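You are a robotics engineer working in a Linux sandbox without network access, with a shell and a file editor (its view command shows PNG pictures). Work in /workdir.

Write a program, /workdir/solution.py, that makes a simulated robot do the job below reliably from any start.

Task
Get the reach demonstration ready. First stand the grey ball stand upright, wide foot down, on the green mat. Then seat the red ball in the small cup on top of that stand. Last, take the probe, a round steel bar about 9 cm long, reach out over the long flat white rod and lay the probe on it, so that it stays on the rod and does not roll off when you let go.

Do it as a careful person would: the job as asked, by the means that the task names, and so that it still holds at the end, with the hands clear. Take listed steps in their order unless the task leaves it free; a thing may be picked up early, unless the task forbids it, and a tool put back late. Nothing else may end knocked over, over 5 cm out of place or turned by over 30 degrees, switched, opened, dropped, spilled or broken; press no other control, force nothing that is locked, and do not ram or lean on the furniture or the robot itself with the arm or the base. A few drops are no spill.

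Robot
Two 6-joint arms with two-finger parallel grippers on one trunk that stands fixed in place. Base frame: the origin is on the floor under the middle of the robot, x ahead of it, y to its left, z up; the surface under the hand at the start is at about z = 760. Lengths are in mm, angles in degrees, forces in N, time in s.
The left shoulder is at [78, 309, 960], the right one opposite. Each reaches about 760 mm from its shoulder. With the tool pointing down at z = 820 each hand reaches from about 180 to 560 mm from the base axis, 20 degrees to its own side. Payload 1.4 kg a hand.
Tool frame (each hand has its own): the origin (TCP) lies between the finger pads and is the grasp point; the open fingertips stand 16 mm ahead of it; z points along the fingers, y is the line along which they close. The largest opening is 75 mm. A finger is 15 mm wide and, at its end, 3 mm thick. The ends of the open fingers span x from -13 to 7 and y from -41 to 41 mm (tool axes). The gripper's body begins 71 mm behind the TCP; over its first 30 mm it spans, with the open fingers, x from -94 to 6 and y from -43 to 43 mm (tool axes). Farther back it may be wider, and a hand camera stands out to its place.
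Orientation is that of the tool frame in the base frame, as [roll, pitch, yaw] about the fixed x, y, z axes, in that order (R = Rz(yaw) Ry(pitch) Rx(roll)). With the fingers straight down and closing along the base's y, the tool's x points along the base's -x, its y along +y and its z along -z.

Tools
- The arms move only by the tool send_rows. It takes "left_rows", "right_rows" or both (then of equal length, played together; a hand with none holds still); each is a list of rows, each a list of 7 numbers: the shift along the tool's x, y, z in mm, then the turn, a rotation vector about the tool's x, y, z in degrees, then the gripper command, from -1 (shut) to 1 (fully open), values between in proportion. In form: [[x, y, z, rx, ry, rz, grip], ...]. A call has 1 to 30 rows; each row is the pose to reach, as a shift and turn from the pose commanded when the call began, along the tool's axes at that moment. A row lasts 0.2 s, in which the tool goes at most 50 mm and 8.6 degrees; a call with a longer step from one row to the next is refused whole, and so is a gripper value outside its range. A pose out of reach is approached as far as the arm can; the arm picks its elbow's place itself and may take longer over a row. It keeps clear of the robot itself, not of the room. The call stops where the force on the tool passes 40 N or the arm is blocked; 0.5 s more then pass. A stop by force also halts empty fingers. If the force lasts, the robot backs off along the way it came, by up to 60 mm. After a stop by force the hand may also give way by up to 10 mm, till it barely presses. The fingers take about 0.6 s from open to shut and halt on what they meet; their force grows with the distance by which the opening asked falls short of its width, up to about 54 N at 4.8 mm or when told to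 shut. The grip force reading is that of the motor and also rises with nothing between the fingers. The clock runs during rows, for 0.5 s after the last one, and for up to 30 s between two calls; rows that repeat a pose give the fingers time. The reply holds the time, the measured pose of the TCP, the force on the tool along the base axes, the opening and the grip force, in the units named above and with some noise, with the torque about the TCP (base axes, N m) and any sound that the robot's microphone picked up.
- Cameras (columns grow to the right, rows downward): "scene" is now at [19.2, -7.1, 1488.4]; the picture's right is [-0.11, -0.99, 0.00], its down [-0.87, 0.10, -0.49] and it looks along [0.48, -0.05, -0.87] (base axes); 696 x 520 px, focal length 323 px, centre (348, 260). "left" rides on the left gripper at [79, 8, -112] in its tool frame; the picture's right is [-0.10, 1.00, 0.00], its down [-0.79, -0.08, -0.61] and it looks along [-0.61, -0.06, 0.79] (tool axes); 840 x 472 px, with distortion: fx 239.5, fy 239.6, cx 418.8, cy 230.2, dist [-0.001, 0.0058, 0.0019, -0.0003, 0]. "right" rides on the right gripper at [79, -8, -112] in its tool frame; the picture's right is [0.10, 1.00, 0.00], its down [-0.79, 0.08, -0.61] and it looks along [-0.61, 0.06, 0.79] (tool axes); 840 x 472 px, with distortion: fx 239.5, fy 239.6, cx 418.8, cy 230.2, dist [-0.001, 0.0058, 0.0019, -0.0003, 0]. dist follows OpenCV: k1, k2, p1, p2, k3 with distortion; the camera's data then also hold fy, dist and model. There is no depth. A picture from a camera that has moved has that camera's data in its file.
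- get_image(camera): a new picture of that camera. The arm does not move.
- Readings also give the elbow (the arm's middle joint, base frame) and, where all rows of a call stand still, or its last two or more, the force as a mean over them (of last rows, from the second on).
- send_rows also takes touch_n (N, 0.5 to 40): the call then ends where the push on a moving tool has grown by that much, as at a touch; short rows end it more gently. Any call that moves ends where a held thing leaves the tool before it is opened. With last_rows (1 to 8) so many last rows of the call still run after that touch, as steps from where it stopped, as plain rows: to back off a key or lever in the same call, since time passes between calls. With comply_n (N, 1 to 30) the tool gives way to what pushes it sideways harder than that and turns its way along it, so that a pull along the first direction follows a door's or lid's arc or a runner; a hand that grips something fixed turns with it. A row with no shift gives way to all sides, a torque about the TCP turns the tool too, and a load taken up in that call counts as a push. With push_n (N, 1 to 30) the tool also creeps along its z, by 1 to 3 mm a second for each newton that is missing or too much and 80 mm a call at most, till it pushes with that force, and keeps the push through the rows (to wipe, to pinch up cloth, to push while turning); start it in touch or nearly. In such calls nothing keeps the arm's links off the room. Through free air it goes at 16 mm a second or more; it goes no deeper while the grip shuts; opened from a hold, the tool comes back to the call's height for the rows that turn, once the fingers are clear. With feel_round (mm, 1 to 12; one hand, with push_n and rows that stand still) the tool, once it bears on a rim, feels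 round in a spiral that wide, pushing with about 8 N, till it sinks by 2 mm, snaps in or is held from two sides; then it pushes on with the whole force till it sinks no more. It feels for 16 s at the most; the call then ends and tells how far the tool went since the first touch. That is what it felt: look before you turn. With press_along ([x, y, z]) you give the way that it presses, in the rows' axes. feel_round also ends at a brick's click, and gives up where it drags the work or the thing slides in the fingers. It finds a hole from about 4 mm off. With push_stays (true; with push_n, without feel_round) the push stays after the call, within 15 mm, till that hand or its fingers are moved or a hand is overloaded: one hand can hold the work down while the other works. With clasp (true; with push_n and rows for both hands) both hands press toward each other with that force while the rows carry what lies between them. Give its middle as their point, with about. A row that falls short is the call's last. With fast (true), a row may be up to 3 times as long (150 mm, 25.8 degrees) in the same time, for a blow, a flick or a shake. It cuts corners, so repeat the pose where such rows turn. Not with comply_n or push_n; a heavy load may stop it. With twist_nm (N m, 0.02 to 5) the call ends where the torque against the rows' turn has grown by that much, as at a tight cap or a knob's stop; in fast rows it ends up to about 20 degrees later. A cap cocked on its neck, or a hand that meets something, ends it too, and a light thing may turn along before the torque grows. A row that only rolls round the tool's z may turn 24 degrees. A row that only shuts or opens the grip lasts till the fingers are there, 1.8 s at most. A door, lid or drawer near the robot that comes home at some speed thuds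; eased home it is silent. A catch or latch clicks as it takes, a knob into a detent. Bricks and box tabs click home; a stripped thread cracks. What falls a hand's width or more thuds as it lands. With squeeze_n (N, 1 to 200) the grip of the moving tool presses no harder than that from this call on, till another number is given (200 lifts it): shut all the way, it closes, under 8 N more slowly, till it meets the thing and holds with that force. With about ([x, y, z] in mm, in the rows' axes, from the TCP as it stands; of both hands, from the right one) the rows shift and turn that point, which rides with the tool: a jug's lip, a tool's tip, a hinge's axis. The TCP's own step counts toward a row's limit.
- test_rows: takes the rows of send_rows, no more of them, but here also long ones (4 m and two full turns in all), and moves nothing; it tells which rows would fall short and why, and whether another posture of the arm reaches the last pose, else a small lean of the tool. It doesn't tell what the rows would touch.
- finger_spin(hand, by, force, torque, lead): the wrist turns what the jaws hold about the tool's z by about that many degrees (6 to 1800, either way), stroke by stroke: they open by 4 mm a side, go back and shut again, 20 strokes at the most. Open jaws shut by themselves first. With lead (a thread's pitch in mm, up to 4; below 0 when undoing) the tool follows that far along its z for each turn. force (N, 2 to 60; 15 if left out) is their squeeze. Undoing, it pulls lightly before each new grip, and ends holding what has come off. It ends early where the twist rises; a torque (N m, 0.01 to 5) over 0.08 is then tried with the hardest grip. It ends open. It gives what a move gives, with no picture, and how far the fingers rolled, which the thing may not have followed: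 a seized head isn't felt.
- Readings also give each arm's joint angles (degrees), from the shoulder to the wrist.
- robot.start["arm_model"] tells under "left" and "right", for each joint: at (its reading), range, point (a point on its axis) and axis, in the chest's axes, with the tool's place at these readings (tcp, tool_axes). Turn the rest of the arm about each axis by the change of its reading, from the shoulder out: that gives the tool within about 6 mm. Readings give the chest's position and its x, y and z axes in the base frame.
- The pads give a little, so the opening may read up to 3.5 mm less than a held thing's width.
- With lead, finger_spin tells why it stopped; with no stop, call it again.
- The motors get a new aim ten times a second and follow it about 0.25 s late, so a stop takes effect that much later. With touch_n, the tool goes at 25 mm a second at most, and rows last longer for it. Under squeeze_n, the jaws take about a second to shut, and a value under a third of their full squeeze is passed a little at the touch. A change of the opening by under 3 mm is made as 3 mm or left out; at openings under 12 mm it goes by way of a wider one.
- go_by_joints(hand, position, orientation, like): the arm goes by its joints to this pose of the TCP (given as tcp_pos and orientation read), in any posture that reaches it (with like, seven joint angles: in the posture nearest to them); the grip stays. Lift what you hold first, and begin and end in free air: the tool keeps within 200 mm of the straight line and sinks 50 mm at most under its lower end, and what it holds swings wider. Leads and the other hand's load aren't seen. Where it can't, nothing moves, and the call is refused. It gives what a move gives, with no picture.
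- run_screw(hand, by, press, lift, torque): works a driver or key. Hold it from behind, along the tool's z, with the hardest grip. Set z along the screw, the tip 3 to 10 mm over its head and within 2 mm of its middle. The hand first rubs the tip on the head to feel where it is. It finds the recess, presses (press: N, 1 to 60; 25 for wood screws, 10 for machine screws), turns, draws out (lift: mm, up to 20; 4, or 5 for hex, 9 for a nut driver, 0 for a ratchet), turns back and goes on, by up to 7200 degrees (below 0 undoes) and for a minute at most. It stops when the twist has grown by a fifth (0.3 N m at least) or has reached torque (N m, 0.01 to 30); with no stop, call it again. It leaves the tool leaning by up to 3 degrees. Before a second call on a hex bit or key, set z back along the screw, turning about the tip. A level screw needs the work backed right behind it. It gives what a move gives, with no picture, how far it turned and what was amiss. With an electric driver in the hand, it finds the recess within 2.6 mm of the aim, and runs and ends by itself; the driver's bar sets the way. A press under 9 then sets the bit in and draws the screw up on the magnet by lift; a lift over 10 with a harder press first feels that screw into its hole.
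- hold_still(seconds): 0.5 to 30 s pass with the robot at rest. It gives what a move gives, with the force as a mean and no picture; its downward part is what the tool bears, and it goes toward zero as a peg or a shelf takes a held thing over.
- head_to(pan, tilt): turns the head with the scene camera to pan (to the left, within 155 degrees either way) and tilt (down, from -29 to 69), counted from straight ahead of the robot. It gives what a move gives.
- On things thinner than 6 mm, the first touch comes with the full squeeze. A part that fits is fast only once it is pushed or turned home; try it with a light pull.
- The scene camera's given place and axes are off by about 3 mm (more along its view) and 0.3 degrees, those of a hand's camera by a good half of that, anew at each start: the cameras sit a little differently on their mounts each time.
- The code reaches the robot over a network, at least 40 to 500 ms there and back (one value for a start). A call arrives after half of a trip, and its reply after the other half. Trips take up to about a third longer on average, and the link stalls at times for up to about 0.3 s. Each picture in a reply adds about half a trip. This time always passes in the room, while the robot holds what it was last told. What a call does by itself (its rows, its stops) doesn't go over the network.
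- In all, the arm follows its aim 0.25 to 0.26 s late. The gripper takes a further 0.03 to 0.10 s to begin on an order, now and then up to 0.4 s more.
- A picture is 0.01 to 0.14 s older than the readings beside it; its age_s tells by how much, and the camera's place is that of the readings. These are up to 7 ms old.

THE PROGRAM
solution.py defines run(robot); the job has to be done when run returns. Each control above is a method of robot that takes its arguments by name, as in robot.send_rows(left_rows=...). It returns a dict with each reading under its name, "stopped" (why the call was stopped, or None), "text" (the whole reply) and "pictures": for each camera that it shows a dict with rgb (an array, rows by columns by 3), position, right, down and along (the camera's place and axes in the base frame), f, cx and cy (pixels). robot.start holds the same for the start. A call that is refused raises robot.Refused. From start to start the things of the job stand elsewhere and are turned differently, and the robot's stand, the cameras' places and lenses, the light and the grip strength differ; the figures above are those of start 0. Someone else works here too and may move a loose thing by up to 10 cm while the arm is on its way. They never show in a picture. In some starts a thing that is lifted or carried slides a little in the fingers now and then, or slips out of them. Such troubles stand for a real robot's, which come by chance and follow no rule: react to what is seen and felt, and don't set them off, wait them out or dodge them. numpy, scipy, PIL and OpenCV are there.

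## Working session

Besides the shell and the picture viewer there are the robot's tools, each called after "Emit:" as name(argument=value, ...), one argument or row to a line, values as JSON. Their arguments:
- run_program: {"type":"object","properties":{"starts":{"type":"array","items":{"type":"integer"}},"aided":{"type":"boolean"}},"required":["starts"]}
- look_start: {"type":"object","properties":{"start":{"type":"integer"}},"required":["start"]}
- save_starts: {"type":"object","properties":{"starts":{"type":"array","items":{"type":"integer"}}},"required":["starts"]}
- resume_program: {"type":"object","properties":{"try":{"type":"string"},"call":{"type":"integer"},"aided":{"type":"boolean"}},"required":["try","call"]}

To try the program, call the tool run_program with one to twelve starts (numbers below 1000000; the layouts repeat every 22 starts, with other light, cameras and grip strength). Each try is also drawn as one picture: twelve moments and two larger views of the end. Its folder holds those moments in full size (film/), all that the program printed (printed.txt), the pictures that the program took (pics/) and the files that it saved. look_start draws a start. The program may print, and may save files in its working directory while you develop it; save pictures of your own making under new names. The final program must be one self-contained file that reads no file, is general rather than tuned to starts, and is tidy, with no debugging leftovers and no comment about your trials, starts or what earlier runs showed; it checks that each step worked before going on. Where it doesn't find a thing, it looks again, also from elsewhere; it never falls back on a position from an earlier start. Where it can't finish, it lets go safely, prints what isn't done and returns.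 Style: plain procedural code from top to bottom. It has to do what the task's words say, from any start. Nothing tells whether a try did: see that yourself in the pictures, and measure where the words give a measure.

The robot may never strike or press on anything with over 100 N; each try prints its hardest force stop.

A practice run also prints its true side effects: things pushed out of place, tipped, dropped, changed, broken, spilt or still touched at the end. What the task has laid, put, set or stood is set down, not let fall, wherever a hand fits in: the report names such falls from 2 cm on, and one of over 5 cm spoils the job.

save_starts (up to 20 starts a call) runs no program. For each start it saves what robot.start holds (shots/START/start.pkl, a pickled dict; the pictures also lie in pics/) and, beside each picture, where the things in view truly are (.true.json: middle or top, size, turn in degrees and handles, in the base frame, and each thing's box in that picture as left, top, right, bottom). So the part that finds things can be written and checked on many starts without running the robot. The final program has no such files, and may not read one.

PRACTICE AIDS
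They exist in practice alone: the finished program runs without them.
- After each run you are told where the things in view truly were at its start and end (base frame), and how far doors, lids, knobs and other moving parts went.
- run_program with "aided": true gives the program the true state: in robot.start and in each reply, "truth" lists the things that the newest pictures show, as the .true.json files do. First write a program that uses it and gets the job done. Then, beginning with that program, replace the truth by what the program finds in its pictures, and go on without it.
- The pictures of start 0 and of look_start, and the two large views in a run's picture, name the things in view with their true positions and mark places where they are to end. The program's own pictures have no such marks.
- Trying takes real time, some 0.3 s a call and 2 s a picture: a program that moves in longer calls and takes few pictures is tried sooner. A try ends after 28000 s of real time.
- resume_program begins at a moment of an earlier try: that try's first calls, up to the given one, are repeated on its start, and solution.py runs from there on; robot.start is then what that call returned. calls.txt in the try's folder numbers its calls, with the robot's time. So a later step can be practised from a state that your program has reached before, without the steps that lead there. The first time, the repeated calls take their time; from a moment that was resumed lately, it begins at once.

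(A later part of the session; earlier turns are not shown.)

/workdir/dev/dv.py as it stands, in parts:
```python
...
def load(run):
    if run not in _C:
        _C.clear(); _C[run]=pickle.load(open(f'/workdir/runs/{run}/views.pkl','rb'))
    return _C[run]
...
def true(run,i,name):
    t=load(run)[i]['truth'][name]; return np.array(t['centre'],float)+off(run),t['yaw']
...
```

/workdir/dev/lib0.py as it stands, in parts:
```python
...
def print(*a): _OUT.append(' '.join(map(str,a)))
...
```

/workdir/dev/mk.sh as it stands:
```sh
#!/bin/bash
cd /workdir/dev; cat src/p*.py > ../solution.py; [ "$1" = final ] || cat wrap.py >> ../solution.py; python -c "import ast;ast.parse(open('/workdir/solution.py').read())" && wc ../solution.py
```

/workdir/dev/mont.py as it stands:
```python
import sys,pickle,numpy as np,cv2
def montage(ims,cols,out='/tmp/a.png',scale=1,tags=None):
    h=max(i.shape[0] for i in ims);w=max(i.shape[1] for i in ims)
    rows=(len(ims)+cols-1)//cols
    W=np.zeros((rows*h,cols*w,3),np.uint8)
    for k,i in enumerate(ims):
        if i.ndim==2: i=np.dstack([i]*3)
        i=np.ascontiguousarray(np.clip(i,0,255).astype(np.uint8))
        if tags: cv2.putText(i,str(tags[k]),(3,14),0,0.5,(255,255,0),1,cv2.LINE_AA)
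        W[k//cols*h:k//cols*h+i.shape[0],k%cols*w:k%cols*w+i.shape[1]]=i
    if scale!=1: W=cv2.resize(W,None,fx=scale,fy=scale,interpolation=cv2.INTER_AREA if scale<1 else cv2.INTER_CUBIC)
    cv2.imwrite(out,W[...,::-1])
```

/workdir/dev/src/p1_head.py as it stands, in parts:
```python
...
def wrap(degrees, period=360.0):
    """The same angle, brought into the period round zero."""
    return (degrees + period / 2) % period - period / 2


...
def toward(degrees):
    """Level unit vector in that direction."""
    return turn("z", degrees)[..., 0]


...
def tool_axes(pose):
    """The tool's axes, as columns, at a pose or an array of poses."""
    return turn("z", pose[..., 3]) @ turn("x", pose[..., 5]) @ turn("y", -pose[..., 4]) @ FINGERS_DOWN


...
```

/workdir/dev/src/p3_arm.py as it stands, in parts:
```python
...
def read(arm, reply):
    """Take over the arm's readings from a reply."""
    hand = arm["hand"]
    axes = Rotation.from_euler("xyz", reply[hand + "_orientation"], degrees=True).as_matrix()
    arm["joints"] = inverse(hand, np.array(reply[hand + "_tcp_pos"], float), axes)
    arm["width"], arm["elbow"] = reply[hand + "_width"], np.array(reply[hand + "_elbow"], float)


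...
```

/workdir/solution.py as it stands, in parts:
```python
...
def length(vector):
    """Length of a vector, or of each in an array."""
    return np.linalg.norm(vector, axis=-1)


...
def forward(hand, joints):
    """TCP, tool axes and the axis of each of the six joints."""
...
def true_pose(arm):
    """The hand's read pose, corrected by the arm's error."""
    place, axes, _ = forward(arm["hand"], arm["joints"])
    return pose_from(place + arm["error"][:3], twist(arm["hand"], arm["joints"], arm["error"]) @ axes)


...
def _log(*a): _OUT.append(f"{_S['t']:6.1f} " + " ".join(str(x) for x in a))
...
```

```bash
cd /workdir/dev && for r in 017_start42 016_start63; do grep -B12 "STOP" ../runs/$r/out.txt | sed -E 's/ +/ /g' | cut -c1-150 | grep -v "look#"; echo; done; python - <<'E'
from dv import *
for run in sorted(os.path.basename(os.path.dirname(p)) for p in glob.glob(f'/workdir/runs/01[67]*/views.pkl')):
    L=load(run); txt=open(f'/workdir/runs/{run}/out.txt').read()
    import re
    # last close of the hand on the probe
    out=[]
    for m in re.finditer(r'([\d.]+) +open 0 -> ([\d.]+) \[([^\]]+)\]',txt):
        t,w,p=float(m[1]),float(m[2]),np.array(m[3].split(),float)
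        if w>18: continue
        i=max(k for k,e in enumerate(L) if e['t']<t); c,y=true(run,i,'steel probe')
        fr={'centre':c,'yaw':y}; ax=tool_axes(p)
        # where the probe's axis crosses the plane x_tool=0
        d=toward(y); s=-((c-p[:3])@ax[:,0])/(d@ax[:,0]); q=(c+s*d-p[:3])@ax
        out.append(f"w {w} along {s:.0f} y {q[1]:.1f} depth {q[2]:.1f} skew {wrap(p[3]-y,180):.0f} pitch {p[4]:.0f} roll {p[5]:.0f}")
    print(run[9:],' || '.join(out))
E
```

```text
 221.0 move True [ 536.3 -217.1 863.2 0. 15. 0. ] miss [-0.9 1.5 -0.4] w 75.0
 222.2 open 40 -> 40.0 [ 537.4 -216.4 862.9 0. 15.2 -0.1]
 222.2 probe#40 [ 566. -221.3 768. ] 2.0 0.51 vs [ 3.9 -5.1 0. ] 2.0
 225.9 move True [ 552.1 -221.8 819.7 2. 15. 0. ] miss [-0.8 -0. 0.3] w 40.0
 225.9 settle True miss [-0.8 -0. 0.3] lead [-0.8 0.8 0.1 -3.9 0.7 2.2]
 225.9 probe#41 [ 566. -218.9 768. ] 4.0 0.4 vs [ 3.9 -2.7 0. ] 4.0
 229.5 move True [ 563.8 -219. 776.3 4. 15. 0. ] miss [-0.9 -0.1 2.2] w 40.0
 237.9 settle False miss [-0.8 1.7 1.9] lead [-0.2 2.4 0.9 -6.8 -1.4 -2.8]
 239.6 open 0 -> 15.0 [ 564.3 -217.1 778.2 4. 14.9 -0. ]
 241.9 move True [ 564.3 -217.1 806.2 4. 14.9 -0. ] miss [-3.4 -1.1 -7.6] w 15.0
 245.4 STOP send_rows stopped in row 13 right hand: the held thing left the tool; the commanded pose is now the measured one 75.0 0.0

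 149.1 move True [518.5 182.2 864.6 344. 10. 0. ] miss [-0.4 -0.9 -1.6] w 75.0
 150.1 open 40 -> 40.0 [518.1 181.3 863.1 -16. 9.8 -0.2]
 150.1 probe#27 [535.5 184.3 768. ] 164.0 0.44 vs [1.6 5.5 0. ] 0.0
 153.1 move True [526.6 186.8 820.3 344. 10. 0. ] miss [-0.8 0. -0. ] w 40.0
 153.1 settle True miss [-0.8 0. -0. ] lead [ 1.3 1. 0.9 -1.8 -1.6 -1.7]
 153.1 probe#28 [535.2 186.9 768. ] 162.0 0.52 vs [1.3 8.2 0. ] -2.0
 156.0 move True [533.8 187.4 776. 342. 10. 0. ] miss [-1.3 -0.1 0.6] w 40.0
 156.0 settle True miss [-1.3 -0.1 0.6] lead [ 1.2 0.9 -0.1 -3.9 -1.3 -2.5]
 157.0 open 0 -> 14.9 [533.5 186.7 776.7 -18. 10. -0.2]
 159.0 move True [533.5 186.7 804.7 -18. 10. -0.2] miss [-3.1 1.4 -7.3] w 14.9
 161.4 STOP send_rows stopped in row 8 left hand: the held thing left the tool; the commanded pose is now the measured one 0.0 75.0

22 w 15.0 along 1 y 1.6 depth 10.2 skew 3 pitch 5 roll 3
23 w 15.0 along 0 y 1.3 depth 8.7 skew 1 pitch -0 roll -0
25 w 14.8 along 0 y 2.3 depth 11.7 skew 3 pitch 5 roll 8
26 w 14.9 along -0 y 4.9 depth 10.5 skew 2 pitch 15 roll -0
27 w 15.0 along -0 y 4.5 depth 10.8 skew 3 pitch 10 roll 3
28 w 14.8 along 4 y 3.2 depth 10.6 skew 5 pitch 20 roll 0
29 w 14.8 along -0 y -5.7 depth 10.9 skew -2 pitch 5 roll -6
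30 w 15.0 along 1 y 3.2 depth 11.9 skew -1 pitch 5 roll -8
39 w 14.7 along 9 y -2.4 depth 10.9 skew -4 pitch 26 roll 0
63 w 14.9 along -1 y -7.4 depth 8.9 skew -2 pitch 10 roll -0 || w 15.1 along 1 y -9.0 depth 7.7 skew 3 pitch 5 roll -0
31 w 14.8 along 1 y 4.4 depth 10.9 skew -8 pitch 25 roll 0
32 w 14.9 along 4 y 0.9 depth 9.9 skew 2 pitch 5 roll -0
33 w 14.8 along -5 y 3.5 depth 11.3 skew 4 pitch 20 roll -0
34 w 15.1 along 1 y 2.2 depth 9.3 skew -2 pitch 5 roll 0
35 w 15.0 along 1 y 1.1 depth 8.8 skew 3 pitch -0 roll 0
36 w 15.0 along 2 y 2.2 depth 10.8 skew 3 pitch -0 roll 7
37 w 15.0 along -2 y -10.1 depth 12.5 skew 0 pitch 9 roll -6
38 w 15.0 along -5 y 3.1 depth 11.3 skew 7 pitch 30 roll 0
40 w 14.7 along 4 y -1.9 depth 12.8 skew 6 pitch 20 roll -11
42 w 15.0 along 5 y 0.8 depth 10.6 skew 4 pitch 15 roll -0 || w 15.1 along 4 y 3.7 depth 10.8 skew 4 pitch 10 roll 0
43 w 15.0 along 4 y -7.2 depth 11.3 skew 2 pitch 10 roll -2
61 w 14.9 along 9 y 1.0 depth 11.1 skew 2 pitch 25 roll 0
```

```bash
cd /workdir/dev && cat > hack.py <<'E'

# ================= DEV: recovery test, lets each thing go once on its way =================
_H = {"done": set(), "armed": None, "rng": None}
_HACK = "stand,ball,probe"
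_carry0, _drive0 = carry, drive
def carry(arm, room, goal, grip, load):
    name = {24: "stand", 25: "ball", 16: "probe"}[grip["width"]]
    if _H["rng"] is None: _H["rng"] = np.random.default_rng(int(abs(arm["joints"]).sum() * 1000))
    if name in _HACK and name not in _H["done"]:
        _H["done"].add(name); _H["armed"] = [name, grip, 0]
    r = _carry0(arm, room, goal, grip, load); _H["armed"] = None
    return r
def drive(arm, commands):
    if _H["armed"]:
        _H["armed"][2] += 1
        if _H["armed"][2] == 2:
            name, grip, _ = _H["armed"]; _H["armed"] = None
            P = forward(arm["hand"], np.array(commands))[0]
            low = np.flatnonzero(P[:, 2] < P[0, 2] + 14).max()
            d = np.cumsum(np.r_[0, length(np.diff(P[:low + 1], axis=0))])
            share = _H["rng"].uniform(0.55 if name == "probe" else 0.2, 0.97)
            k = max(int(np.searchsorted(d, share * d[-1])) - 1, 1)
            hand = arm["hand"]
            first = max(k - 24, 0)
            if first: _drive0(arm, commands[:first])
            part = np.array([arm["command"]] + list(commands[first:k + 2]))
            place, axes, _ = forward(hand, part)
            turns = Rotation.from_matrix(axes[0].T @ axes[1:]).as_rotvec(degrees=True)
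            g = np.full(len(turns), -1.0); g[-2:] = 2 * (grip["width"] + 5) / 75 - 1
            rows = np.c_[(place[1:] - place[0]) @ axes[0], turns, g]
            reply = arm["robot"].send_rows(**{hand + "_rows": rows.tolist()}); read(arm, reply); arm["command"] = part[-1]
            _drive0(arm, [arm["command"]])
            _log("HACK", name, round(share, 2), true_pose(arm), arm["width"])
            return False
    return _drive0(arm, commands)
E
./mk.sh; cat hack.py >> ../solution.py
```

```text
 1398  9130 69461 ../solution.py
```

Emit:
run_program(
  starts=[44,45,46,47,48,49,50,51],
  aided=true,
)

```text
start 44: the program ran to its end; ended at 368 s after 225 calls; force stops 0; side effects: none; picture: runs/018_start44/film.png
truly, at the start (base frame, mm): grey ball stand middle [439.0, 100.0, 793.0], turned -90.0 degrees; green grid mat middle [686.0, -40.0, 761.0], turned -90.0 degrees; red ball middle [586.0, 14.0, 775.0], turned -124.0 degrees; ball stand cup top [437.0, 100.0, 819.0], turned -90.0 degrees; steel probe middle [539.0, -324.0, 768.0], turned -43.0 degrees; white rod middle [317.0, -149.0, 764.0], turned 99.0 degrees; blue cube middle [570.0, 550.0, 775.0], turned -79.0 degrees; yellow cube middle [590.0, 605.0, 775.0], turned -88.0 degrees; red cube middle [570.0, 660.0, 775.0], turned -97.0 degrees; yellow ball middle [653.0, 430.0, 777.0], turned -90.0 degrees; black ball tray middle [650.0, 430.0, 771.0], turned -86.0 degrees; paper letter x middle [548.0, 187.0, 762.0], turned -90.0 degrees; yellow wiping cloth middle [297.0, 818.0, 761.0], its own corners [[166.0, 935.0, 761.0], [178.0, 696.0, 762.0], [420.0, 706.0, 761.0], [408.0, 945.0, 761.0]], 100% lying open; blue ball middle [661.0, 390.0, 777.0], turned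 -90.0 degrees; esc key middle [457.0, -499.0, 793.0], slid to -0.0 (shut 0.0, open 3.0); grave key middle [437.0, -509.0, 791.0], slid to -0.0 (shut 0.0, open 3.0)
truly, at the end (base frame, mm): grey ball stand middle [509.0, -90.0, 794.0], turned -75.0 degrees; green grid mat middle [686.0, -40.0, 761.0], turned -90.0 degrees; red ball middle [509.0, -90.0, 834.0], turned -56.0 degrees; ball stand cup top [509.0, -90.0, 820.0], turned -75.0 degrees; steel probe middle [316.0, -152.0, 770.0], turned -81.0 degrees; white rod middle [317.0, -149.0, 764.0], turned 99.0 degrees; ctrl key middle [371.0, -547.0, 785.0], slid to -0.0 (shut 0.0, open 3.0); fn key middle [383.0, -571.0, 785.0], slid to -0.0 (shut 0.0, open 3.0); shift key middle [392.0, -545.0, 787.0], slid to -0.0 (shut 0.0, open 3.0); caps key middle [406.0, -532.0, 788.0], slid to -0.0 (shut 0.0, open 3.0); alt key middle [394.0, -592.0, 785.0], slid to -0.0 (shut 0.0, open 3.0); letter z key middle [405.0, -573.0, 787.0], slid to -0.0 (shut 0.0, open 3.0); tab key middle [422.0, -522.0, 790.0], slid to -0.0 (shut 0.0, open 3.0); letter a key middle [418.0, -556.0, 788.0], slid to -0.0 (shut 0.0, open 3.0); letter x key middle [414.0, -590.0, 787.0], slid to -0.0 (shut 0.0, open 3.0); letter s key middle [427.0, -573.0, 788.0], slid to -0.0 (shut 0.0, open 3.0)
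truly, parts that move: esc key slides from 0 (shut) to 3 (open) mm: -0 at the start, -0 to -0 on the way, -0 at the end; grave key slides from 0 (shut) to 3 (open) mm: -0 at the start, -0 to -0 on the way, -0 at the end; media web key slides from 0 (shut) to 1 (open) mm: -0 at the start, -0 to -0 on the way, -0 at the end; tab key slides from 0 (shut) to 3 (open) mm: -0 at the start, -0 to -0 on the way, -0 at the end; ctrl key slides from 0 (shut) to 3 (open) mm: -0 at the start, -0 to -0 on the way, -0 at the end; fn key slides from 0 (shut) to 3 (open) mm: -0 at the start, -0 to -0 on the way, -0 at the end; shift key slides from 0 (shut) to 3 (open) mm: -0 at the start, -0 to -0 on the way, -0 at the end; caps key slides from 0 (shut) to 3 (open) mm: -0 at the start, -0 to -0 on the way, -0 at the end
Done: stand on the mat, ball in the cup, probe on the rod
t 367.6 pics 46 tries 7 stops 0

start 45: the program ran to its end; ended at 327 s after 242 calls; force stops 0; side effects: none; picture: runs/018_start45/film.png
truly, at the start (base frame, mm): grey ball stand middle [389.0, 200.0, 793.0], turned -90.0 degrees; green grid mat middle [636.0, 60.0, 761.0], turned -90.0 degrees; red ball middle [547.0, 38.0, 775.0], turned 64.0 degrees; ball stand cup top [387.0, 200.0, 819.0], turned -90.0 degrees; steel probe middle [452.0, -170.0, 768.0], turned 41.0 degrees; white rod middle [274.0, -72.0, 764.0], turned -93.0 degrees; esc key middle [407.0, -399.0, 793.0], slid to -0.0 (shut 0.0, open 3.0); media web key middle [435.0, -390.0, 793.0], slid to -0.0 (shut 0.0, open 1.0); paper letter x middle [498.0, 287.0, 762.0], turned -90.0 degrees; grave key middle [387.0, -409.0, 791.0], slid to -0.0 (shut 0.0, open 3.0); tab key middle [372.0, -422.0, 790.0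], slid to -0.0 (shut 0.0, open 3.0); media mail key middle [443.0, -407.0, 793.0], slid to -0.0 (shut 0.0, open 1.0); one key middle [396.0, -426.0, 791.0], slid to -0.0 (shut 0.0, open 3.0); caps key middle [356.0, -432.0, 788.0], slid to -0.0 (shut 0.0, open 3.0); aluminium profile post middle [678.0, -114.0, 840.0], turned -88.0 degrees; shift key middle [342.0, -445.0, 787.0], slid to -0.0 (shut 0.0, open 3.0)
truly, at the end (base frame, mm): grey ball stand middle [580.0, 155.0, 794.0], turned -92.0 degrees; green grid mat middle [636.0, 60.0, 761.0], turned -90.0 degrees; red ball middle [1003.0, -309.0, 772.0], turned 2.0 degrees; ball stand cup top [580.0, 155.0, 820.0], turned -92.0 degrees; steel probe middle [452.0, -170.0, 768.0], turned 41.0 degrees; white rod middle [274.0, -72.0, 764.0], turned -93.0 degrees; ctrl key middle [321.0, -447.0, 785.0], slid to -0.0 (shut 0.0, open 3.0); fn key middle [333.0, -471.0, 785.0], slid to -0.0 (shut 0.0, open 3.0); alt key middle [344.0, -492.0, 785.0], slid to -0.0 (shut 0.0, open 3.0); shift key middle [342.0, -445.0, 787.0], slid to -0.0 (shut 0.0, open 3.0); letter z key middle [355.0, -473.0, 787.0], slid to -0.0 (shut 0.0, open 3.0); caps key middle [356.0, -432.0, 788.0], slid to -0.0 (shut 0.0, open 3.0); letter x key middle [364.0, -490.0, 787.0], slid to -0.0 (shut 0.0, open 3.0); letter a key middle [368.0, -456.0, 788.0], slid to -0.0 (shut 0.0, open 3.0); letter c key middle [373.0, -507.0, 787.0], slid to -0.0 (shut 0.0, open 3.0); letter s key middle [377.0, -473.0, 788.0], slid to -0.0 (shut 0.0, open 3.0)
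truly, parts that move: esc key slides from 0 (shut) to 3 (open) mm: -0 at the start, -0 to -0 on the way, -0 at the end; media web key slides from 0 (shut) to 1 (open) mm: -0 at the start, -0 to -0 on the way, -0 at the end; grave key slides from 0 (shut) to 3 (open) mm: -0 at the start, -0 to -0 on the way, -0 at the end; tab key slides from 0 (shut) to 3 (open) mm: -0 at the start, -0 to -0 on the way, -0 at the end; media mail key slides from 0 (shut) to 1 (open) mm: -0 at the start, -0 to -0 on the way, -0 at the end; one key slides from 0 (shut) to 3 (open) mm: -0 at the start, -0 to -0 on the way, -0 at the end; caps key slides from 0 (shut) to 3 (open) mm: -0 at the start, -0 to -0 on the way, -0 at the end; shift key slides from 0 (shut) to 3 (open) mm: -0 at the start, -0 to -0 on the way, -0 at the end
Not found: ball
Not done: ball in the cup, probe on the rod
t 327.1 pics 60 tries 3 stops 0

start 46: the program ran to its end; ended at 435 s after 251 calls; force stops 0; side effects: none; picture: runs/018_start46/film.png
truly, at the start (base frame, mm): grey ball stand middle [439.0, 100.0, 793.0], turned -90.0 degrees; green grid mat middle [686.0, -40.0, 761.0], turned -90.0 degrees; red ball middle [591.0, 70.0, 775.0], turned -172.0 degrees; ball stand cup top [437.0, 100.0, 819.0], turned -90.0 degrees; steel probe middle [658.0, -302.0, 768.0], turned 60.0 degrees; white rod middle [307.0, -132.0, 764.0], turned -100.0 degrees; blue cube middle [570.0, 550.0, 775.0], turned -79.0 degrees; yellow cube middle [590.0, 605.0, 775.0], turned -88.0 degrees; red cube middle [570.0, 660.0, 775.0], turned -97.0 degrees; yellow wiping cloth middle [297.0, 818.0, 761.0], its own corners [[166.0, 935.0, 761.0], [178.0, 696.0, 762.0], [420.0, 706.0, 761.0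], [408.0, 945.0, 761.0]], 100% lying open; esc key middle [457.0, -499.0, 793.0], slid to -0.0 (shut 0.0, open 3.0); yellow ball middle [653.0, 430.0, 777.0], turned -90.0 degrees; grave key middle [437.0, -509.0, 791.0], slid to -0.0 (shut 0.0, open 3.0); media web key middle [485.0, -490.0, 793.0], slid to -0.0 (shut 0.0, open 1.0); black ball tray middle [650.0, 430.0, 771.0], turned -86.0 degrees; paper letter x middle [548.0, 187.0, 762.0], turned -90.0 degrees
truly, at the end (base frame, mm): grey ball stand middle [515.0, -33.0, 794.0], turned -100.0 degrees; green grid mat middle [686.0, -40.0, 761.0], turned -90.0 degrees; red ball middle [515.0, -33.0, 834.0], turned 102.0 degrees; ball stand cup top [515.0, -33.0, 820.0], turned -100.0 degrees; steel probe middle [306.0, -128.0, 770.0], turned 80.0 degrees; white rod middle [307.0, -132.0, 764.0], turned -100.0 degrees; ctrl key middle [371.0, -547.0, 785.0], slid to -0.0 (shut 0.0, open 3.0); fn key middle [383.0, -571.0, 785.0], slid to -0.0 (shut 0.0, open 3.0); shift key middle [392.0, -545.0, 787.0], slid to -0.0 (shut 0.0, open 3.0); caps key middle [406.0, -532.0, 788.0], slid to -0.0 (shut 0.0, open 3.0); alt key middle [394.0, -592.0, 785.0], slid to -0.0 (shut 0.0, open 3.0); letter z key middle [405.0, -573.0, 787.0], slid to -0.0 (shut 0.0, open 3.0); tab key middle [422.0, -522.0, 790.0], slid to -0.0 (shut 0.0, open 3.0); letter a key middle [418.0, -556.0, 788.0], slid to -0.0 (shut 0.0, open 3.0); letter x key middle [414.0, -590.0, 787.0], slid to -0.0 (shut 0.0, open 3.0); letter s key middle [427.0, -573.0, 788.0], slid to -0.0 (shut 0.0, open 3.0)
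truly, parts that move: esc key slides from 0 (shut) to 3 (open) mm: -0 at the start, -0 to -0 on the way, -0 at the end; grave key slides from 0 (shut) to 3 (open) mm: -0 at the start, -0 to -0 on the way, -0 at the end; media web key slides from 0 (shut) to 1 (open) mm: -0 at the start, -0 to -0 on the way, -0 at the end; tab key slides from 0 (shut) to 3 (open) mm: -0 at the start, -0 to -0 on the way, -0 at the end; caps key slides from 0 (shut) to 3 (open) mm: -0 at the start, -0 to -0 on the way, -0 at the end; one key slides from 0 (shut) to 3 (open) mm: -0 at the start, -0 to -0 on the way, -0 at the end; media mail key slides from 0 (shut) to 1 (open) mm: -0 at the start, -0 to -0 on the way, -0 at the end; ctrl key slides from 0 (shut) to 3 (open) mm: -0 at the start, -0 to -0 on the way, -0 at the end
Done: stand on the mat, ball in the cup, probe on the rod
t 434.1 pics 48 tries 7 stops 0

start 47: the program ran to its end; ended at 531 s after 316 calls; force stops 0; side effects: none; picture: runs/018_start47/film.png
truly, at the start (base frame, mm): grey ball stand middle [439.0, 150.0, 793.0], turned -90.0 degrees; green grid mat middle [686.0, 10.0, 761.0], turned -90.0 degrees; red ball middle [566.0, -56.0, 775.0], turned -89.0 degrees; ball stand cup top [437.0, 150.0, 819.0], turned -90.0 degrees; steel probe middle [495.0, -187.0, 768.0], turned -161.0 degrees; white rod middle [264.0, -149.0, 764.0], turned -85.0 degrees; blue cube middle [570.0, 600.0, 775.0], turned -79.0 degrees; esc key middle [457.0, -449.0, 793.0], slid to -0.0 (shut 0.0, open 3.0); grave key middle [437.0, -459.0, 791.0], slid to -0.0 (shut 0.0, open 3.0); media web key middle [485.0, -440.0, 793.0], slid to -0.0 (shut 0.0, open 1.0); tab key middle [422.0, -472.0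, 790.0], slid to -0.0 (shut 0.0, open 3.0); paper letter x middle [548.0, 237.0, 762.0], turned -90.0 degrees; caps key middle [406.0, -482.0, 788.0], slid to -0.0 (shut 0.0, open 3.0); one key middle [446.0, -476.0, 791.0], slid to -0.0 (shut 0.0, open 3.0); media mail key middle [493.0, -457.0, 793.0], slid to -0.0 (shut 0.0, open 1.0); ctrl key middle [371.0, -497.0, 785.0], slid to -0.0 (shut 0.0, open 3.0)
truly, at the end (base frame, mm): grey ball stand middle [519.0, 39.0, 794.0], turned -95.0 degrees; green grid mat middle [686.0, 10.0, 761.0], turned -90.0 degrees; red ball middle [519.0, 39.0, 834.0], turned 5.0 degrees; ball stand cup top [519.0, 39.0, 820.0], turned -95.0 degrees; steel probe middle [260.0, -154.0, 770.0], turned -85.0 degrees; white rod middle [262.0, -149.0, 764.0], turned -85.0 degrees; ctrl key middle [371.0, -497.0, 785.0], slid to -0.0 (shut 0.0, open 3.0); fn key middle [383.0, -521.0, 785.0], slid to -0.0 (shut 0.0, open 3.0); shift key middle [392.0, -495.0, 787.0], slid to -0.0 (shut 0.0, open 3.0); alt key middle [394.0, -542.0, 785.0], slid to -0.0 (shut 0.0, open 3.0); letter z key middle [405.0, -523.0, 787.0], slid to -0.0 (shut 0.0, open 3.0); caps key middle [406.0, -482.0, 788.0], slid to -0.0 (shut 0.0, open 3.0); letter x key middle [414.0, -540.0, 787.0], slid to -0.0 (shut 0.0, open 3.0); letter a key middle [418.0, -506.0, 788.0], slid to -0.0 (shut 0.0, open 3.0); tab key middle [422.0, -472.0, 790.0], slid to -0.0 (shut 0.0, open 3.0); letter s key middle [427.0, -523.0, 788.0], slid to -0.0 (shut 0.0, open 3.0)
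truly, parts that move: esc key slides from 0 (shut) to 3 (open) mm: -0 at the start, -0 to -0 on the way, -0 at the end; grave key slides from 0 (shut) to 3 (open) mm: -0 at the start, -0 to -0 on the way, -0 at the end; media web key slides from 0 (shut) to 1 (open) mm: -0 at the start, -0 to -0 on the way, -0 at the end; tab key slides from 0 (shut) to 3 (open) mm: -0 at the start, -0 to -0 on the way, -0 at the end; caps key slides from 0 (shut) to 3 (open) mm: -0 at the start, -0 to -0 on the way, -0 at the end; one key slides from 0 (shut) to 3 (open) mm: -0 at the start, -0 to -0 on the way, -0 at the end; media mail key slides from 0 (shut) to 1 (open) mm: -0 at the start, -0 to -0 on the way, -0 at the end; ctrl key slides from 0 (shut) to 3 (open) mm: -0 at the start, -0 to -0 on the way, -0 at the end
Done: stand on the mat, ball in the cup, probe on the rod
t 530.3 pics 58 tries 8 stops 2

start 48: the program ran to its end; ended at 432 s after 242 calls; force stops 0; side effects: none; picture: runs/018_start48/film.png
truly, at the start (base frame, mm): grey ball stand middle [389.0, 150.0, 793.0], turned -90.0 degrees; green grid mat middle [636.0, 10.0, 761.0], turned -90.0 degrees; red ball middle [444.0, -5.0, 775.0], turned 84.0 degrees; ball stand cup top [387.0, 150.0, 819.0], turned -90.0 degrees; steel probe middle [572.0, -315.0, 768.0], turned 168.0 degrees; white rod middle [235.0, -3.0, 764.0], turned -104.0 degrees; paper letter x middle [498.0, 237.0, 762.0], turned -90.0 degrees; esc key middle [407.0, -449.0, 793.0], slid to -0.0 (shut 0.0, open 3.0); media web key middle [435.0, -440.0, 793.0], slid to -0.0 (shut 0.0, open 1.0); grave key middle [387.0, -459.0, 791.0], slid to -0.0 (shut 0.0, open 3.0); tab key middle [372.0, -472.0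, 790.0], slid to -0.0 (shut 0.0, open 3.0); media mail key middle [443.0, -457.0, 793.0], slid to -0.0 (shut 0.0, open 1.0); aluminium profile post middle [678.0, -164.0, 840.0], turned -88.0 degrees; caps key middle [356.0, -482.0, 788.0], slid to -0.0 (shut 0.0, open 3.0); one key middle [396.0, -476.0, 791.0], slid to -0.0 (shut 0.0, open 3.0); shift key middle [342.0, -495.0, 787.0], slid to -0.0 (shut 0.0, open 3.0)
truly, at the end (base frame, mm): grey ball stand middle [459.0, 13.0, 794.0], turned -80.0 degrees; green grid mat middle [636.0, 10.0, 761.0], turned -90.0 degrees; red ball middle [459.0, 13.0, 834.0], turned 134.0 degrees; ball stand cup top [459.0, 13.0, 820.0], turned -80.0 degrees; steel probe middle [239.0, 32.0, 770.0], turned -104.0 degrees; white rod middle [235.0, -3.0, 764.0], turned -104.0 degrees; ctrl key middle [321.0, -497.0, 785.0], slid to -0.0 (shut 0.0, open 3.0); fn key middle [333.0, -521.0, 785.0], slid to -0.0 (shut 0.0, open 3.0); shift key middle [342.0, -495.0, 787.0], slid to -0.0 (shut 0.0, open 3.0); alt key middle [344.0, -542.0, 785.0], slid to -0.0 (shut 0.0, open 3.0); caps key middle [356.0, -482.0, 788.0], slid to -0.0 (shut 0.0, open 3.0); letter z key middle [355.0, -523.0, 787.0], slid to -0.0 (shut 0.0, open 3.0); letter a key middle [368.0, -506.0, 788.0], slid to -0.0 (shut 0.0, open 3.0); letter x key middle [364.0, -540.0, 787.0], slid to -0.0 (shut 0.0, open 3.0); tab key middle [372.0, -472.0, 790.0], slid to -0.0 (shut 0.0, open 3.0); letter s key middle [377.0, -523.0, 788.0], slid to -0.0 (shut 0.0, open 3.0)
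truly, parts that move: esc key slides from 0 (shut) to 3 (open) mm: -0 at the start, -0 to -0 on the way, -0 at the end; media web key slides from 0 (shut) to 1 (open) mm: -0 at the start, -0 to -0 on the way, -0 at the end; grave key slides from 0 (shut) to 3 (open) mm: -0 at the start, -0 to -0 on the way, -0 at the end; tab key slides from 0 (shut) to 3 (open) mm: -0 at the start, -0 to -0 on the way, -0 at the end; media mail key slides from 0 (shut) to 1 (open) mm: -0 at the start, -0 to -0 on the way, -0 at the end; caps key slides from 0 (shut) to 3 (open) mm: -0 at the start, -0 to -0 on the way, -0 at the end; one key slides from 0 (shut) to 3 (open) mm: -0 at the start, -0 to -0 on the way, -0 at the end; shift key slides from 0 (shut) to 3 (open) mm: -0 at the start, -0 to -0 on the way, -0 at the end
Done: stand on the mat, ball in the cup, probe on the rod
t 431.6 pics 54 tries 7 stops 0

start 49: the program ran to its end; ended at 297 s after 216 calls; force stops 0; side effects: none; picture: runs/018_start49/film.png
truly, at the start (base frame, mm): grey ball stand middle [389.0, 150.0, 793.0], turned -90.0 degrees; green grid mat middle [636.0, 10.0, 761.0], turned -90.0 degrees; red ball middle [510.0, -9.0, 775.0], turned 76.0 degrees; ball stand cup top [387.0, 150.0, 819.0], turned -90.0 degrees; steel probe middle [565.0, -261.0, 768.0], turned 125.0 degrees; white rod middle [293.0, -118.0, 764.0], turned 88.0 degrees; paper letter x middle [498.0, 237.0, 762.0], turned -90.0 degrees; esc key middle [407.0, -449.0, 793.0], slid to -0.0 (shut 0.0, open 3.0); media web key middle [435.0, -440.0, 793.0], slid to -0.0 (shut 0.0, open 1.0); grave key middle [387.0, -459.0, 791.0], slid to -0.0 (shut 0.0, open 3.0); tab key middle [372.0, -472.0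, 790.0], slid to -0.0 (shut 0.0, open 3.0); media mail key middle [443.0, -457.0, 793.0], slid to -0.0 (shut 0.0, open 1.0); caps key middle [356.0, -482.0, 788.0], slid to -0.0 (shut 0.0, open 3.0); one key middle [396.0, -476.0, 791.0], slid to -0.0 (shut 0.0, open 3.0); shift key middle [342.0, -495.0, 787.0], slid to -0.0 (shut 0.0, open 3.0); ctrl key middle [321.0, -497.0, 785.0], slid to -0.0 (shut 0.0, open 3.0)
truly, at the end (base frame, mm): grey ball stand middle [462.0, 92.0, 794.0], turned -71.0 degrees; green grid mat middle [636.0, 10.0, 761.0], turned -90.0 degrees; red ball middle [462.0, 92.0, 834.0], turned 127.0 degrees; ball stand cup top [462.0, 92.0, 820.0], turned -71.0 degrees; steel probe middle [293.0, -91.0, 770.0], turned -93.0 degrees; white rod middle [293.0, -118.0, 764.0], turned 88.0 degrees; ctrl key middle [321.0, -497.0, 785.0], slid to -0.0 (shut 0.0, open 3.0); fn key middle [333.0, -521.0, 785.0], slid to -0.0 (shut 0.0, open 3.0); shift key middle [342.0, -495.0, 787.0], slid to -0.0 (shut 0.0, open 3.0); alt key middle [344.0, -542.0, 785.0], slid to -0.0 (shut 0.0, open 3.0); letter z key middle [355.0, -523.0, 787.0], slid to -0.0 (shut 0.0, open 3.0); caps key middle [356.0, -482.0, 788.0], slid to -0.0 (shut 0.0, open 3.0); letter a key middle [368.0, -506.0, 788.0], slid to -0.0 (shut 0.0, open 3.0); letter x key middle [364.0, -540.0, 787.0], slid to -0.0 (shut 0.0, open 3.0); tab key middle [372.0, -472.0, 790.0], slid to -0.0 (shut 0.0, open 3.0); letter s key middle [377.0, -523.0, 788.0], slid to -0.0 (shut 0.0, open 3.0)
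truly, parts that move: esc key slides from 0 (shut) to 3 (open) mm: -0 at the start, -0 to -0 on the way, -0 at the end; media web key slides from 0 (shut) to 1 (open) mm: -0 at the start, -0 to -0 on the way, -0 at the end; grave key slides from 0 (shut) to 3 (open) mm: -0 at the start, -0 to -0 on the way, -0 at the end; tab key slides from 0 (shut) to 3 (open) mm: -0 at the start, -0 to -0 on the way, -0 at the end; media mail key slides from 0 (shut) to 1 (open) mm: -0 at the start, -0 to -0 on the way, -0 at the end; caps key slides from 0 (shut) to 3 (open) mm: -0 at the start, -0 to -0 on the way, -0 at the end; one key slides from 0 (shut) to 3 (open) mm: -0 at the start, -0 to -0 on the way, -0 at the end; shift key slides from 0 (shut) to 3 (open) mm: -0 at the start, -0 to -0 on the way, -0 at the end
Done: stand on the mat, ball in the cup, probe on the rod
t 296.7 pics 50 tries 6 stops 0

start 50: the program ran to its end; ended at 362 s after 235 calls; force stops 0; side effects: none; picture: runs/018_start50/film.png
truly, at the start (base frame, mm): grey ball stand middle [389.0, 150.0, 793.0], turned -90.0 degrees; green grid mat middle [636.0, 10.0, 761.0], turned -90.0 degrees; red ball middle [566.0, 70.0, 775.0], turned -64.0 degrees; ball stand cup top [387.0, 150.0, 819.0], turned -90.0 degrees; steel probe middle [600.0, -300.0, 768.0], turned 1.0 degrees; white rod middle [284.0, -86.0, 764.0], turned -87.0 degrees; blue cube middle [520.0, 600.0, 775.0], turned -79.0 degrees; paper letter x middle [498.0, 237.0, 762.0], turned -90.0 degrees; yellow ball middle [603.0, 480.0, 777.0], turned -90.0 degrees; yellow cube middle [540.0, 655.0, 775.0], turned -88.0 degrees; black ball tray middle [600.0, 480.0, 771.0], turned -86.0 degrees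; blue ball middle [611.0, 440.0, 777.0], turned -90.0 degrees; red cube middle [520.0, 710.0, 775.0], turned -97.0 degrees; esc key middle [407.0, -449.0, 793.0], slid to -0.0 (shut 0.0, open 3.0); grave key middle [387.0, -459.0, 791.0], slid to -0.0 (shut 0.0, open 3.0); media web key middle [435.0, -440.0, 793.0], slid to -0.0 (shut 0.0, open 1.0)
truly, at the end (base frame, mm): grey ball stand middle [460.0, -17.0, 794.0], turned -92.0 degrees; green grid mat middle [636.0, 10.0, 761.0], turned -90.0 degrees; red ball middle [460.0, -17.0, 834.0], turned -1.0 degrees; ball stand cup top [460.0, -17.0, 820.0], turned -92.0 degrees; steel probe middle [274.0, -54.0, 770.0], turned 94.0 degrees; white rod middle [282.0, -86.0, 764.0], turned -87.0 degrees; ctrl key middle [321.0, -497.0, 785.0], slid to -0.0 (shut 0.0, open 3.0); fn key middle [333.0, -521.0, 785.0], slid to -0.0 (shut 0.0, open 3.0); shift key middle [342.0, -495.0, 787.0], slid to -0.0 (shut 0.0, open 3.0); alt key middle [344.0, -542.0, 785.0], slid to -0.0 (shut 0.0, open 3.0); caps key middle [356.0, -482.0, 788.0], slid to -0.0 (shut 0.0, open 3.0); letter z key middle [355.0, -523.0, 787.0], slid to -0.0 (shut 0.0, open 3.0); letter a key middle [368.0, -506.0, 788.0], slid to -0.0 (shut 0.0, open 3.0); letter x key middle [364.0, -540.0, 787.0], slid to -0.0 (shut 0.0, open 3.0); tab key middle [372.0, -472.0, 790.0], slid to -0.0 (shut 0.0, open 3.0); letter s key middle [377.0, -523.0, 788.0], slid to -0.0 (shut 0.0, open 3.0)
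truly, parts that move: esc key slides from 0 (shut) to 3 (open) mm: -0 at the start, -0 to -0 on the way, -0 at the end; grave key slides from 0 (shut) to 3 (open) mm: -0 at the start, -0 to -0 on the way, -0 at the end; media web key slides from 0 (shut) to 1 (open) mm: -0 at the start, -0 to -0 on the way, -0 at the end; tab key slides from 0 (shut) to 3 (open) mm: -0 at the start, -0 to -0 on the way, -0 at the end; ctrl key slides from 0 (shut) to 3 (open) mm: -0 at the start, -0 to -0 on the way, -0 at the end; fn key slides from 0 (shut) to 3 (open) mm: -0 at the start, -0 to -0 on the way, -0 at the end; shift key slides from 0 (shut) to 3 (open) mm: -0 at the start, -0 to -0 on the way, -0 at the end; alt key slides from 0 (shut) to 3 (open) mm: -0 at the start, -0 to -0 on the way, -0 at the end
Done: stand on the mat, ball in the cup, probe on the rod
t 361.7 pics 42 tries 6 stops 0

start 51: the program ran to its end; ended at 785 s after 494 calls; force stops 0; side effects: none; picture: runs/018_start51/film.png
truly, at the start (base frame, mm): grey ball stand middle [439.0, 300.0, 793.0], turned -90.0 degrees; green grid mat middle [686.0, 160.0, 761.0], turned -90.0 degrees; red ball middle [606.0, 274.0, 775.0], turned -133.0 degrees; ball stand cup top [437.0, 300.0, 819.0], turned -90.0 degrees; steel probe middle [534.0, -49.0, 768.0], turned 116.0 degrees; white rod middle [352.0, 118.0, 764.0], turned 93.0 degrees; grave key middle [437.0, -309.0, 791.0], slid to -0.0 (shut 0.0, open 3.0); esc key middle [457.0, -299.0, 793.0], slid to -0.0 (shut 0.0, open 3.0); tab key middle [422.0, -322.0, 790.0], slid to -0.0 (shut 0.0, open 3.0); caps key middle [406.0, -332.0, 788.0], slid to -0.0 (shut 0.0, open 3.0); ctrl key middle [371.0, -347.0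, 785.0], slid to -0.0 (shut 0.0, open 3.0); media web key middle [485.0, -290.0, 793.0], slid to -0.0 (shut 0.0, open 1.0); shift key middle [392.0, -345.0, 787.0], slid to -0.0 (shut 0.0, open 3.0); one key middle [446.0, -326.0, 791.0], slid to -0.0 (shut 0.0, open 3.0); letter q key middle [433.0, -343.0, 790.0], slid to -0.0 (shut 0.0, open 3.0); media mail key middle [493.0, -307.0, 793.0], slid to -0.0 (shut 0.0, open 1.0)
truly, at the end (base frame, mm): grey ball stand middle [506.0, 145.0, 794.0], turned -95.0 degrees; green grid mat middle [686.0, 160.0, 761.0], turned -90.0 degrees; red ball middle [506.0, 145.0, 834.0], turned 102.0 degrees; ball stand cup top [506.0, 145.0, 820.0], turned -95.0 degrees; steel probe middle [407.0, 50.0, 768.0], turned 100.0 degrees; white rod middle [364.0, 122.0, 764.0], turned 100.0 degrees; alt key middle [394.0, -392.0, 785.0], slid to -0.0 (shut 0.0, open 3.0); fn key middle [383.0, -371.0, 785.0], slid to -0.0 (shut 0.0, open 3.0); ctrl key middle [371.0, -347.0, 785.0], slid to -0.0 (shut 0.0, open 3.0); space key middle [429.0, -462.0, 785.0], slid to -0.0 (shut 0.0, open 3.0); letter x key middle [414.0, -390.0, 787.0], slid to -0.0 (shut 0.0, open 3.0); letter z key middle [405.0, -373.0, 787.0], slid to -0.0 (shut 0.0, open 3.0); letter c key middle [423.0, -407.0, 787.0], slid to -0.0 (shut 0.0, open 3.0); letter v key middle [431.0, -424.0, 787.0], slid to -0.0 (shut 0.0, open 3.0); shift key middle [392.0, -345.0, 787.0], slid to -0.0 (shut 0.0, open 3.0); letter b key middle [440.0, -441.0, 787.0], slid to -0.0 (shut 0.0, open 3.0)
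truly, parts that move: grave key slides from 0 (shut) to 3 (open) mm: -0 at the start, -0 to -0 on the way, -0 at the end; esc key slides from 0 (shut) to 3 (open) mm: -0 at the start, -0 to -0 on the way, -0 at the end; tab key slides from 0 (shut) to 3 (open) mm: -0 at the start, -0 to -0 on the way, -0 at the end; caps key slides from 0 (shut) to 3 (open) mm: -0 at the start, -0 to -0 on the way, -0 at the end; ctrl key slides from 0 (shut) to 3 (open) mm: -0 at the start, -0 to -0 on the way, -0 at the end; media web key slides from 0 (shut) to 1 (open) mm: -0 at the start, -0 to -0 on the way, -0 at the end; shift key slides from 0 (shut) to 3 (open) mm: -0 at the start, -0 to -0 on the way, -0 at the end; one key slides from 0 (shut) to 3 (open) mm: -0 at the start, -0 to -0 on the way, -0 at the end
Not done: probe on the rod
t 785.4 pics 82 tries 14 stops 0
```

```bash
cd /workdir/dev && for s in 44 45 46 47 48 51; do echo == $s; grep "CHOOSE\|STOP\|HACK\|None\|SOUND\|move False\|open 0" ../runs/018_start$s/out.txt | sed -E 's/ +/ /g' | sed -E 's/CHOOSE (.*\]) \[.*/CH \1/; s/(open 0 -> [0-9.]+).*/\1/' | cut -c1-70 | uniq -f1 | awk '{printf "%s; ",$0} END{print ""}'; done
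```

```text
== 44
 64.4 CH right [440.6 106.1 806.8 45. 25. 0. ];  73.5 stand#17 None;  82.6 CH right [412.6 174. 806. 45. 30. 0. ];  100.3 open 0 -> 24.2;  107.5 HACK stand 0.75 [505.8 -28.6 818.7 45. 29.7 0.3] 24.5;  107.5 move False [516.4 -78.2 818.4 45. 30.1 0.1] miss [-10.5 49.6 0.;  140.9 CH left [423.5 184.3 805.8 -30. 35. 0. ];  160.5 open 0 -> 24.3;  182.4 CH right [586. 19. 783.3 15. 40. 0. ];  200.9 open 0 -> 23.2;  205.6 HACK ball 0.53 [559.4 -22.8 798.2 20.4 30.5 -0. ] 0.0;  205.6 move False [512.9 -86.2 870. 30. 15. 0. ] miss [ 46.5 63.4 -71.;  216.8 CH right [572.4 -4.6 783.9 30. 30. 0. ];  235.1 open 0 -> 23.2;  265.1 CH right [ 542.9 -319.6 776.6 316. 5. 4. ];  288.6 open 0 -> 14.8;  295.3 HACK probe 0.58 [ 412.5 -214.3 804.9 -65.8 4.2 0.8] 0.0;  295.3 move False [ 322.3 -180.9 810.1 279.2 4.5 0. ] miss [ 90.3 -33.;  307.7 CH right [ 442.9 -235.3 775.6 120. -5. 0. ];  335.4 open 0 -> 15.0; 
== 45
 88.2 CH left [386.1 201.3 806.8 -15. 20. 0. ];  110.5 open 0 -> 24.2;  117.2 HACK stand 0.89 [570.4 158.1 824.7 -15. 20. -0.2] 23.2;  117.2 move False [582.2 155.7 821.9 -15. 20.2 -0.2] miss [-11.8 2.5 2;  146.7 CH left [382. 204.9 806.5 0. 20. 0. ];  162.8 open 0 -> 24.2;  184.7 CH left [545.7 40.7 784. -30. 25. 0. ];  202.3 open 0 -> 23.0;  206.8 HACK ball 0.81 [566.4 87.1 809.9 -29.8 26.3 0.1] 0.0;  206.8 move False [577.9 158.2 870.2 -30. 25. 0. ] miss [-11.5 -71.1 -;  217.3 ball#38 None;  222.7 ball#39 None;  227.3 ball#40 None;  233.1 ball#41 None;  239.3 ball#42 None;  243.8 ball#43 None;  247.3 ball#44 None;  252.1 ball#45 None;  257.9 ball#46 None;  264.0 ball#47 None;  269.6 ball#48 None;  274.1 ball#49 None;  278.6 ball#50 None;  283.2 ball#51 None;  288.9 ball#52 None;  295.2 ball#53 None;  299.7 ball#54 None;  303.3 ball#55 None;  308.0 ball#56 None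;  313.8 ball#57 None;  319.9 ball#58 None;  325.3 ball#59 None; 
== 46
 80.3 CH right [436.5 101.4 806.9 45. 25. 0. ];  90.2 stand#19 None;  100.2 CH left [435.3 191.3 806.1 -15. 25. 0. ];  122.3 open 0 -> 24.2;  130.0 HACK stand 0.83 [507.5 -3.9 823.9 -28.4 25.4 0.4] 22.0;  130.0 move False [510.3 -31.9 821.3 -30. 25.3 0.1] miss [-2.8 28. 2.6;  163.6 CH left [429.3 191.1 806. -30. 30. 0. ];  185.6 open 0 -> 24.2;  213.9 CH left [588.2 75.8 783.9 -30. 30. 0. ];  237.8 open 0 -> 23.2;  242.7 HACK ball 0.3 [569.3 51.9 794. -43.4 32.7 -0.5] 22.6;  242.7 move False [510. -24.6 869. -90. 45. 0. ] miss [ 59.3 76.5 -74.;  274.9 CH left [588.3 71.9 783.9 -15. 30. 0. ];  293.4 open 0 -> 22.9;  326.1 CH right [ 654.8 -301.3 779.3 60. 30. -12. ];  353.9 open 0 -> 14.6;  363.0 HACK probe 0.69 [ 424.5 -120.2 811. 76.9 29.6 -3.7] 0.0;  363.0 move False [308.9 -97.9 814.9 80. 30.1 0. ] miss [115.6 -22.3 -;  375.5 CH right [ 399.3 -115. 775. 82. 0. 0. ];  402.9 open 0 -> 14.9; 
== 47
 93.5 CH left [436.6 152. 806.7 -30. 15. 0. ];  118.2 open 0 -> 24.3;  124.1 HACK stand 0.78 [502.1 59.2 824.8 -29.9 14.9 0.2] 24.3;  124.1 move False [508. 46.2 821.6 -30. 14.8 -0.1] miss [-6. 12.9 3.2];  156.8 CH left [431.7 152.3 806.3 -15. 15. 0. ];  174.0 open 0 -> 24.0;  198.7 CH right [564. -54.8 783.9 30. 30. 0. ];  220.4 open 0 -> 23.0;  225.8 HACK ball 0.77 [546.4 -18.9 799.1 35.4 35.5 -0.1] 0.0;  225.8 move False [505. 41.6 869. 45. 45. 0. ] miss [ 41.4 -60.5 -69.8;  237.9 CH right [ 315.5 -193.1 779.5 30. 0. 0. ];  291.3 open 0 -> 23.2;  327.2 CH right [ 494.5 -184.6 777.6 20. 5. 8. ];  354.5 open 0 -> 15.1;  362.3 HACK probe 0.77 [ 301.4 -122.2 811.4 81.3 5. 1.4] 0.0;  362.3 move False [ 259.1 -122.9 811.9 95.6 5.1 0. ] miss [42.3 0.7 -0;  374.1 CH right [ 323.4 -118.4 775. 74. 0. 0. ];  400.5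 open 0 -> 15.1;  402.9 STOP send_rows stopped in row 7 right hand: the held thing left;  402.9 move False [ 322.3 -117.9 806.5 68.1 -0.3 -0. ] miss [ 1.4 -0.2;  414.1 CH right [ 339.4 -125.1 776.5 66. -15. 0. ];  440.9 open 0 -> 14.9;  442.9 STOP send_rows stopped in row 7 right hand: the held thing left;  442.9 move False [ 335.4 -124.6 807.8 66. -15.5 0.1] miss [ 0.3 -0. -;  454.2 CH left [ 339.2 -123.6 777. 246. 10. 4. ];  481.9 open 0 -> 14.9; 
== 48
 97.7 CH left [394.1 154.6 806.3 -30. 10. 0. ];  106.9 stand#21 None;  116.2 CH left [397.8 205.1 805.6 -15. 10. 0. ];  137.8 open 0 -> 24.2;  144.7 HACK stand 0.75 [492.3 128.6 821.6 -15.1 9.9 -0. ] 0.0;  144.7 move False [508.3 110.2 819.8 -15. 9.7 0. ] miss [-16. 18.4 1.8;  156.3 CH left [450.4 1.1 783.8 -45. 15. 0. ];  176.1 open 0 -> 23.2;  181.4 HACK ball 0.71 [465.4 58.4 803.3 -51. 13.2 0.4] 0.0;  181.4 move False [465.8 135.5 869.7 -60. 10. 0. ] miss [ -0.5 -77.1 -;  193.1 CH left [472.7 47.2 783.5 -45. 10. 0. ];  213.8 open 0 -> 23.2;  252.6 CH left [482.3 138.2 808.9 -15. 15. 0. ];  279.5 open 0 -> 24.2;  311.6 CH right [ 576.6 -309.8 776.3 348. 15. 0. ];  339.9 open 0 -> 14.9;  354.4 HACK probe 0.74 [329.1 36.6 861.8 61.7 14.5 -0.1] 0.0;  354.4 move False [253. 66.3 809.7 76.8 14.7 0. ] miss [ 76.1 -29.8 52;  365.4 CH right [325. 25.2 775. 58. 0. 0. ];  393.2 open 0 -> 15.2; 
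== 51
 86.8 CH left [440.4 293.6 806.5 0. 10. 0. ];  94.4 stand#26 None;  101.5 CH left [405. 359.4 805.6 15. 10. 0. ];  117.2 open 0 -> 24.1;  124.0 HACK stand 0.77 [503.8 188.1 821.5 2.2 9.6 0.2] 24.1;  124.0 move False [511.8 149.9 819.3 0. 9.8 -0.1] miss [-8. 38.2 2.2] ;  153.0 CH left [397.8 357.4 805.6 0. 10. 0. ];  167.3 open 0 -> 24.1;  192.6 CH left [606.4 269.4 784. 0. 25. 0. ];  209.3 open 0 -> 23.0;  213.5 HACK ball 0.39 [580.9 229. 795.8 8.1 22. 0.2] 21.9;  213.5 move False [509.1 146.1 870. 30. 15. 0. ] miss [ 71.9 82.9 -74.;  241.2 CH left [612.6 270. 784. -15. 25. 0. ];  256.8 open 0 -> 23.0;  280.8 CH right [536.3 -58.5 777.6 120. 5. -8. ];  307.5 open 0 -> 15.0;  314.4 HACK probe 0.89 [369.8 40.5 809.1 94.6 4.8 -0.5] 0.0;  314.4 move False [354.2 46.6 811.9 92.8 4.9 0. ] miss [15.6 -6.1 -2.8;  324.7 CH left [391.4 38.6 775. 274. 0. 0. ];  352.7 open 0 -> 16.1;  357.5 rims#52 None;  383.3 CH right [396. 39. 776. 94. 10. 0.];  411.5 open 0 -> 16.3;  415.9 rims#56 None;  439.8 CH left [395.9 43.7 776.3 272. 15. 0. ];  467.9 open 0 -> 16.1;  472.7 rims#60 None;  499.4 CH right [395.1 37.5 776.5 92. 25. 0. ];  526.6 open 0 -> 16.0;  531.6 rims#64 None;  557.7 CH left [395.2 37.5 778.2 280. -10. 8. ];  584.5 open 0 -> 16.5;  588.9 rims#68 None;  613.0 CH left [399.5 49.2 776.5 282. 25. 0. ];  641.7 open 0 -> 16.1;  646.5 rims#72 None;  670.9 CH left [404.2 46.6 775.5 282. 5. 0. ];  698.2 open 0 -> 16.3;  702.6 rims#76 None;  726.4 CH right [403.4 49.9 777.1 100. 0. -8. ];  754.2 open 0 -> 16.7;  758.2 rims#80 None; 
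```

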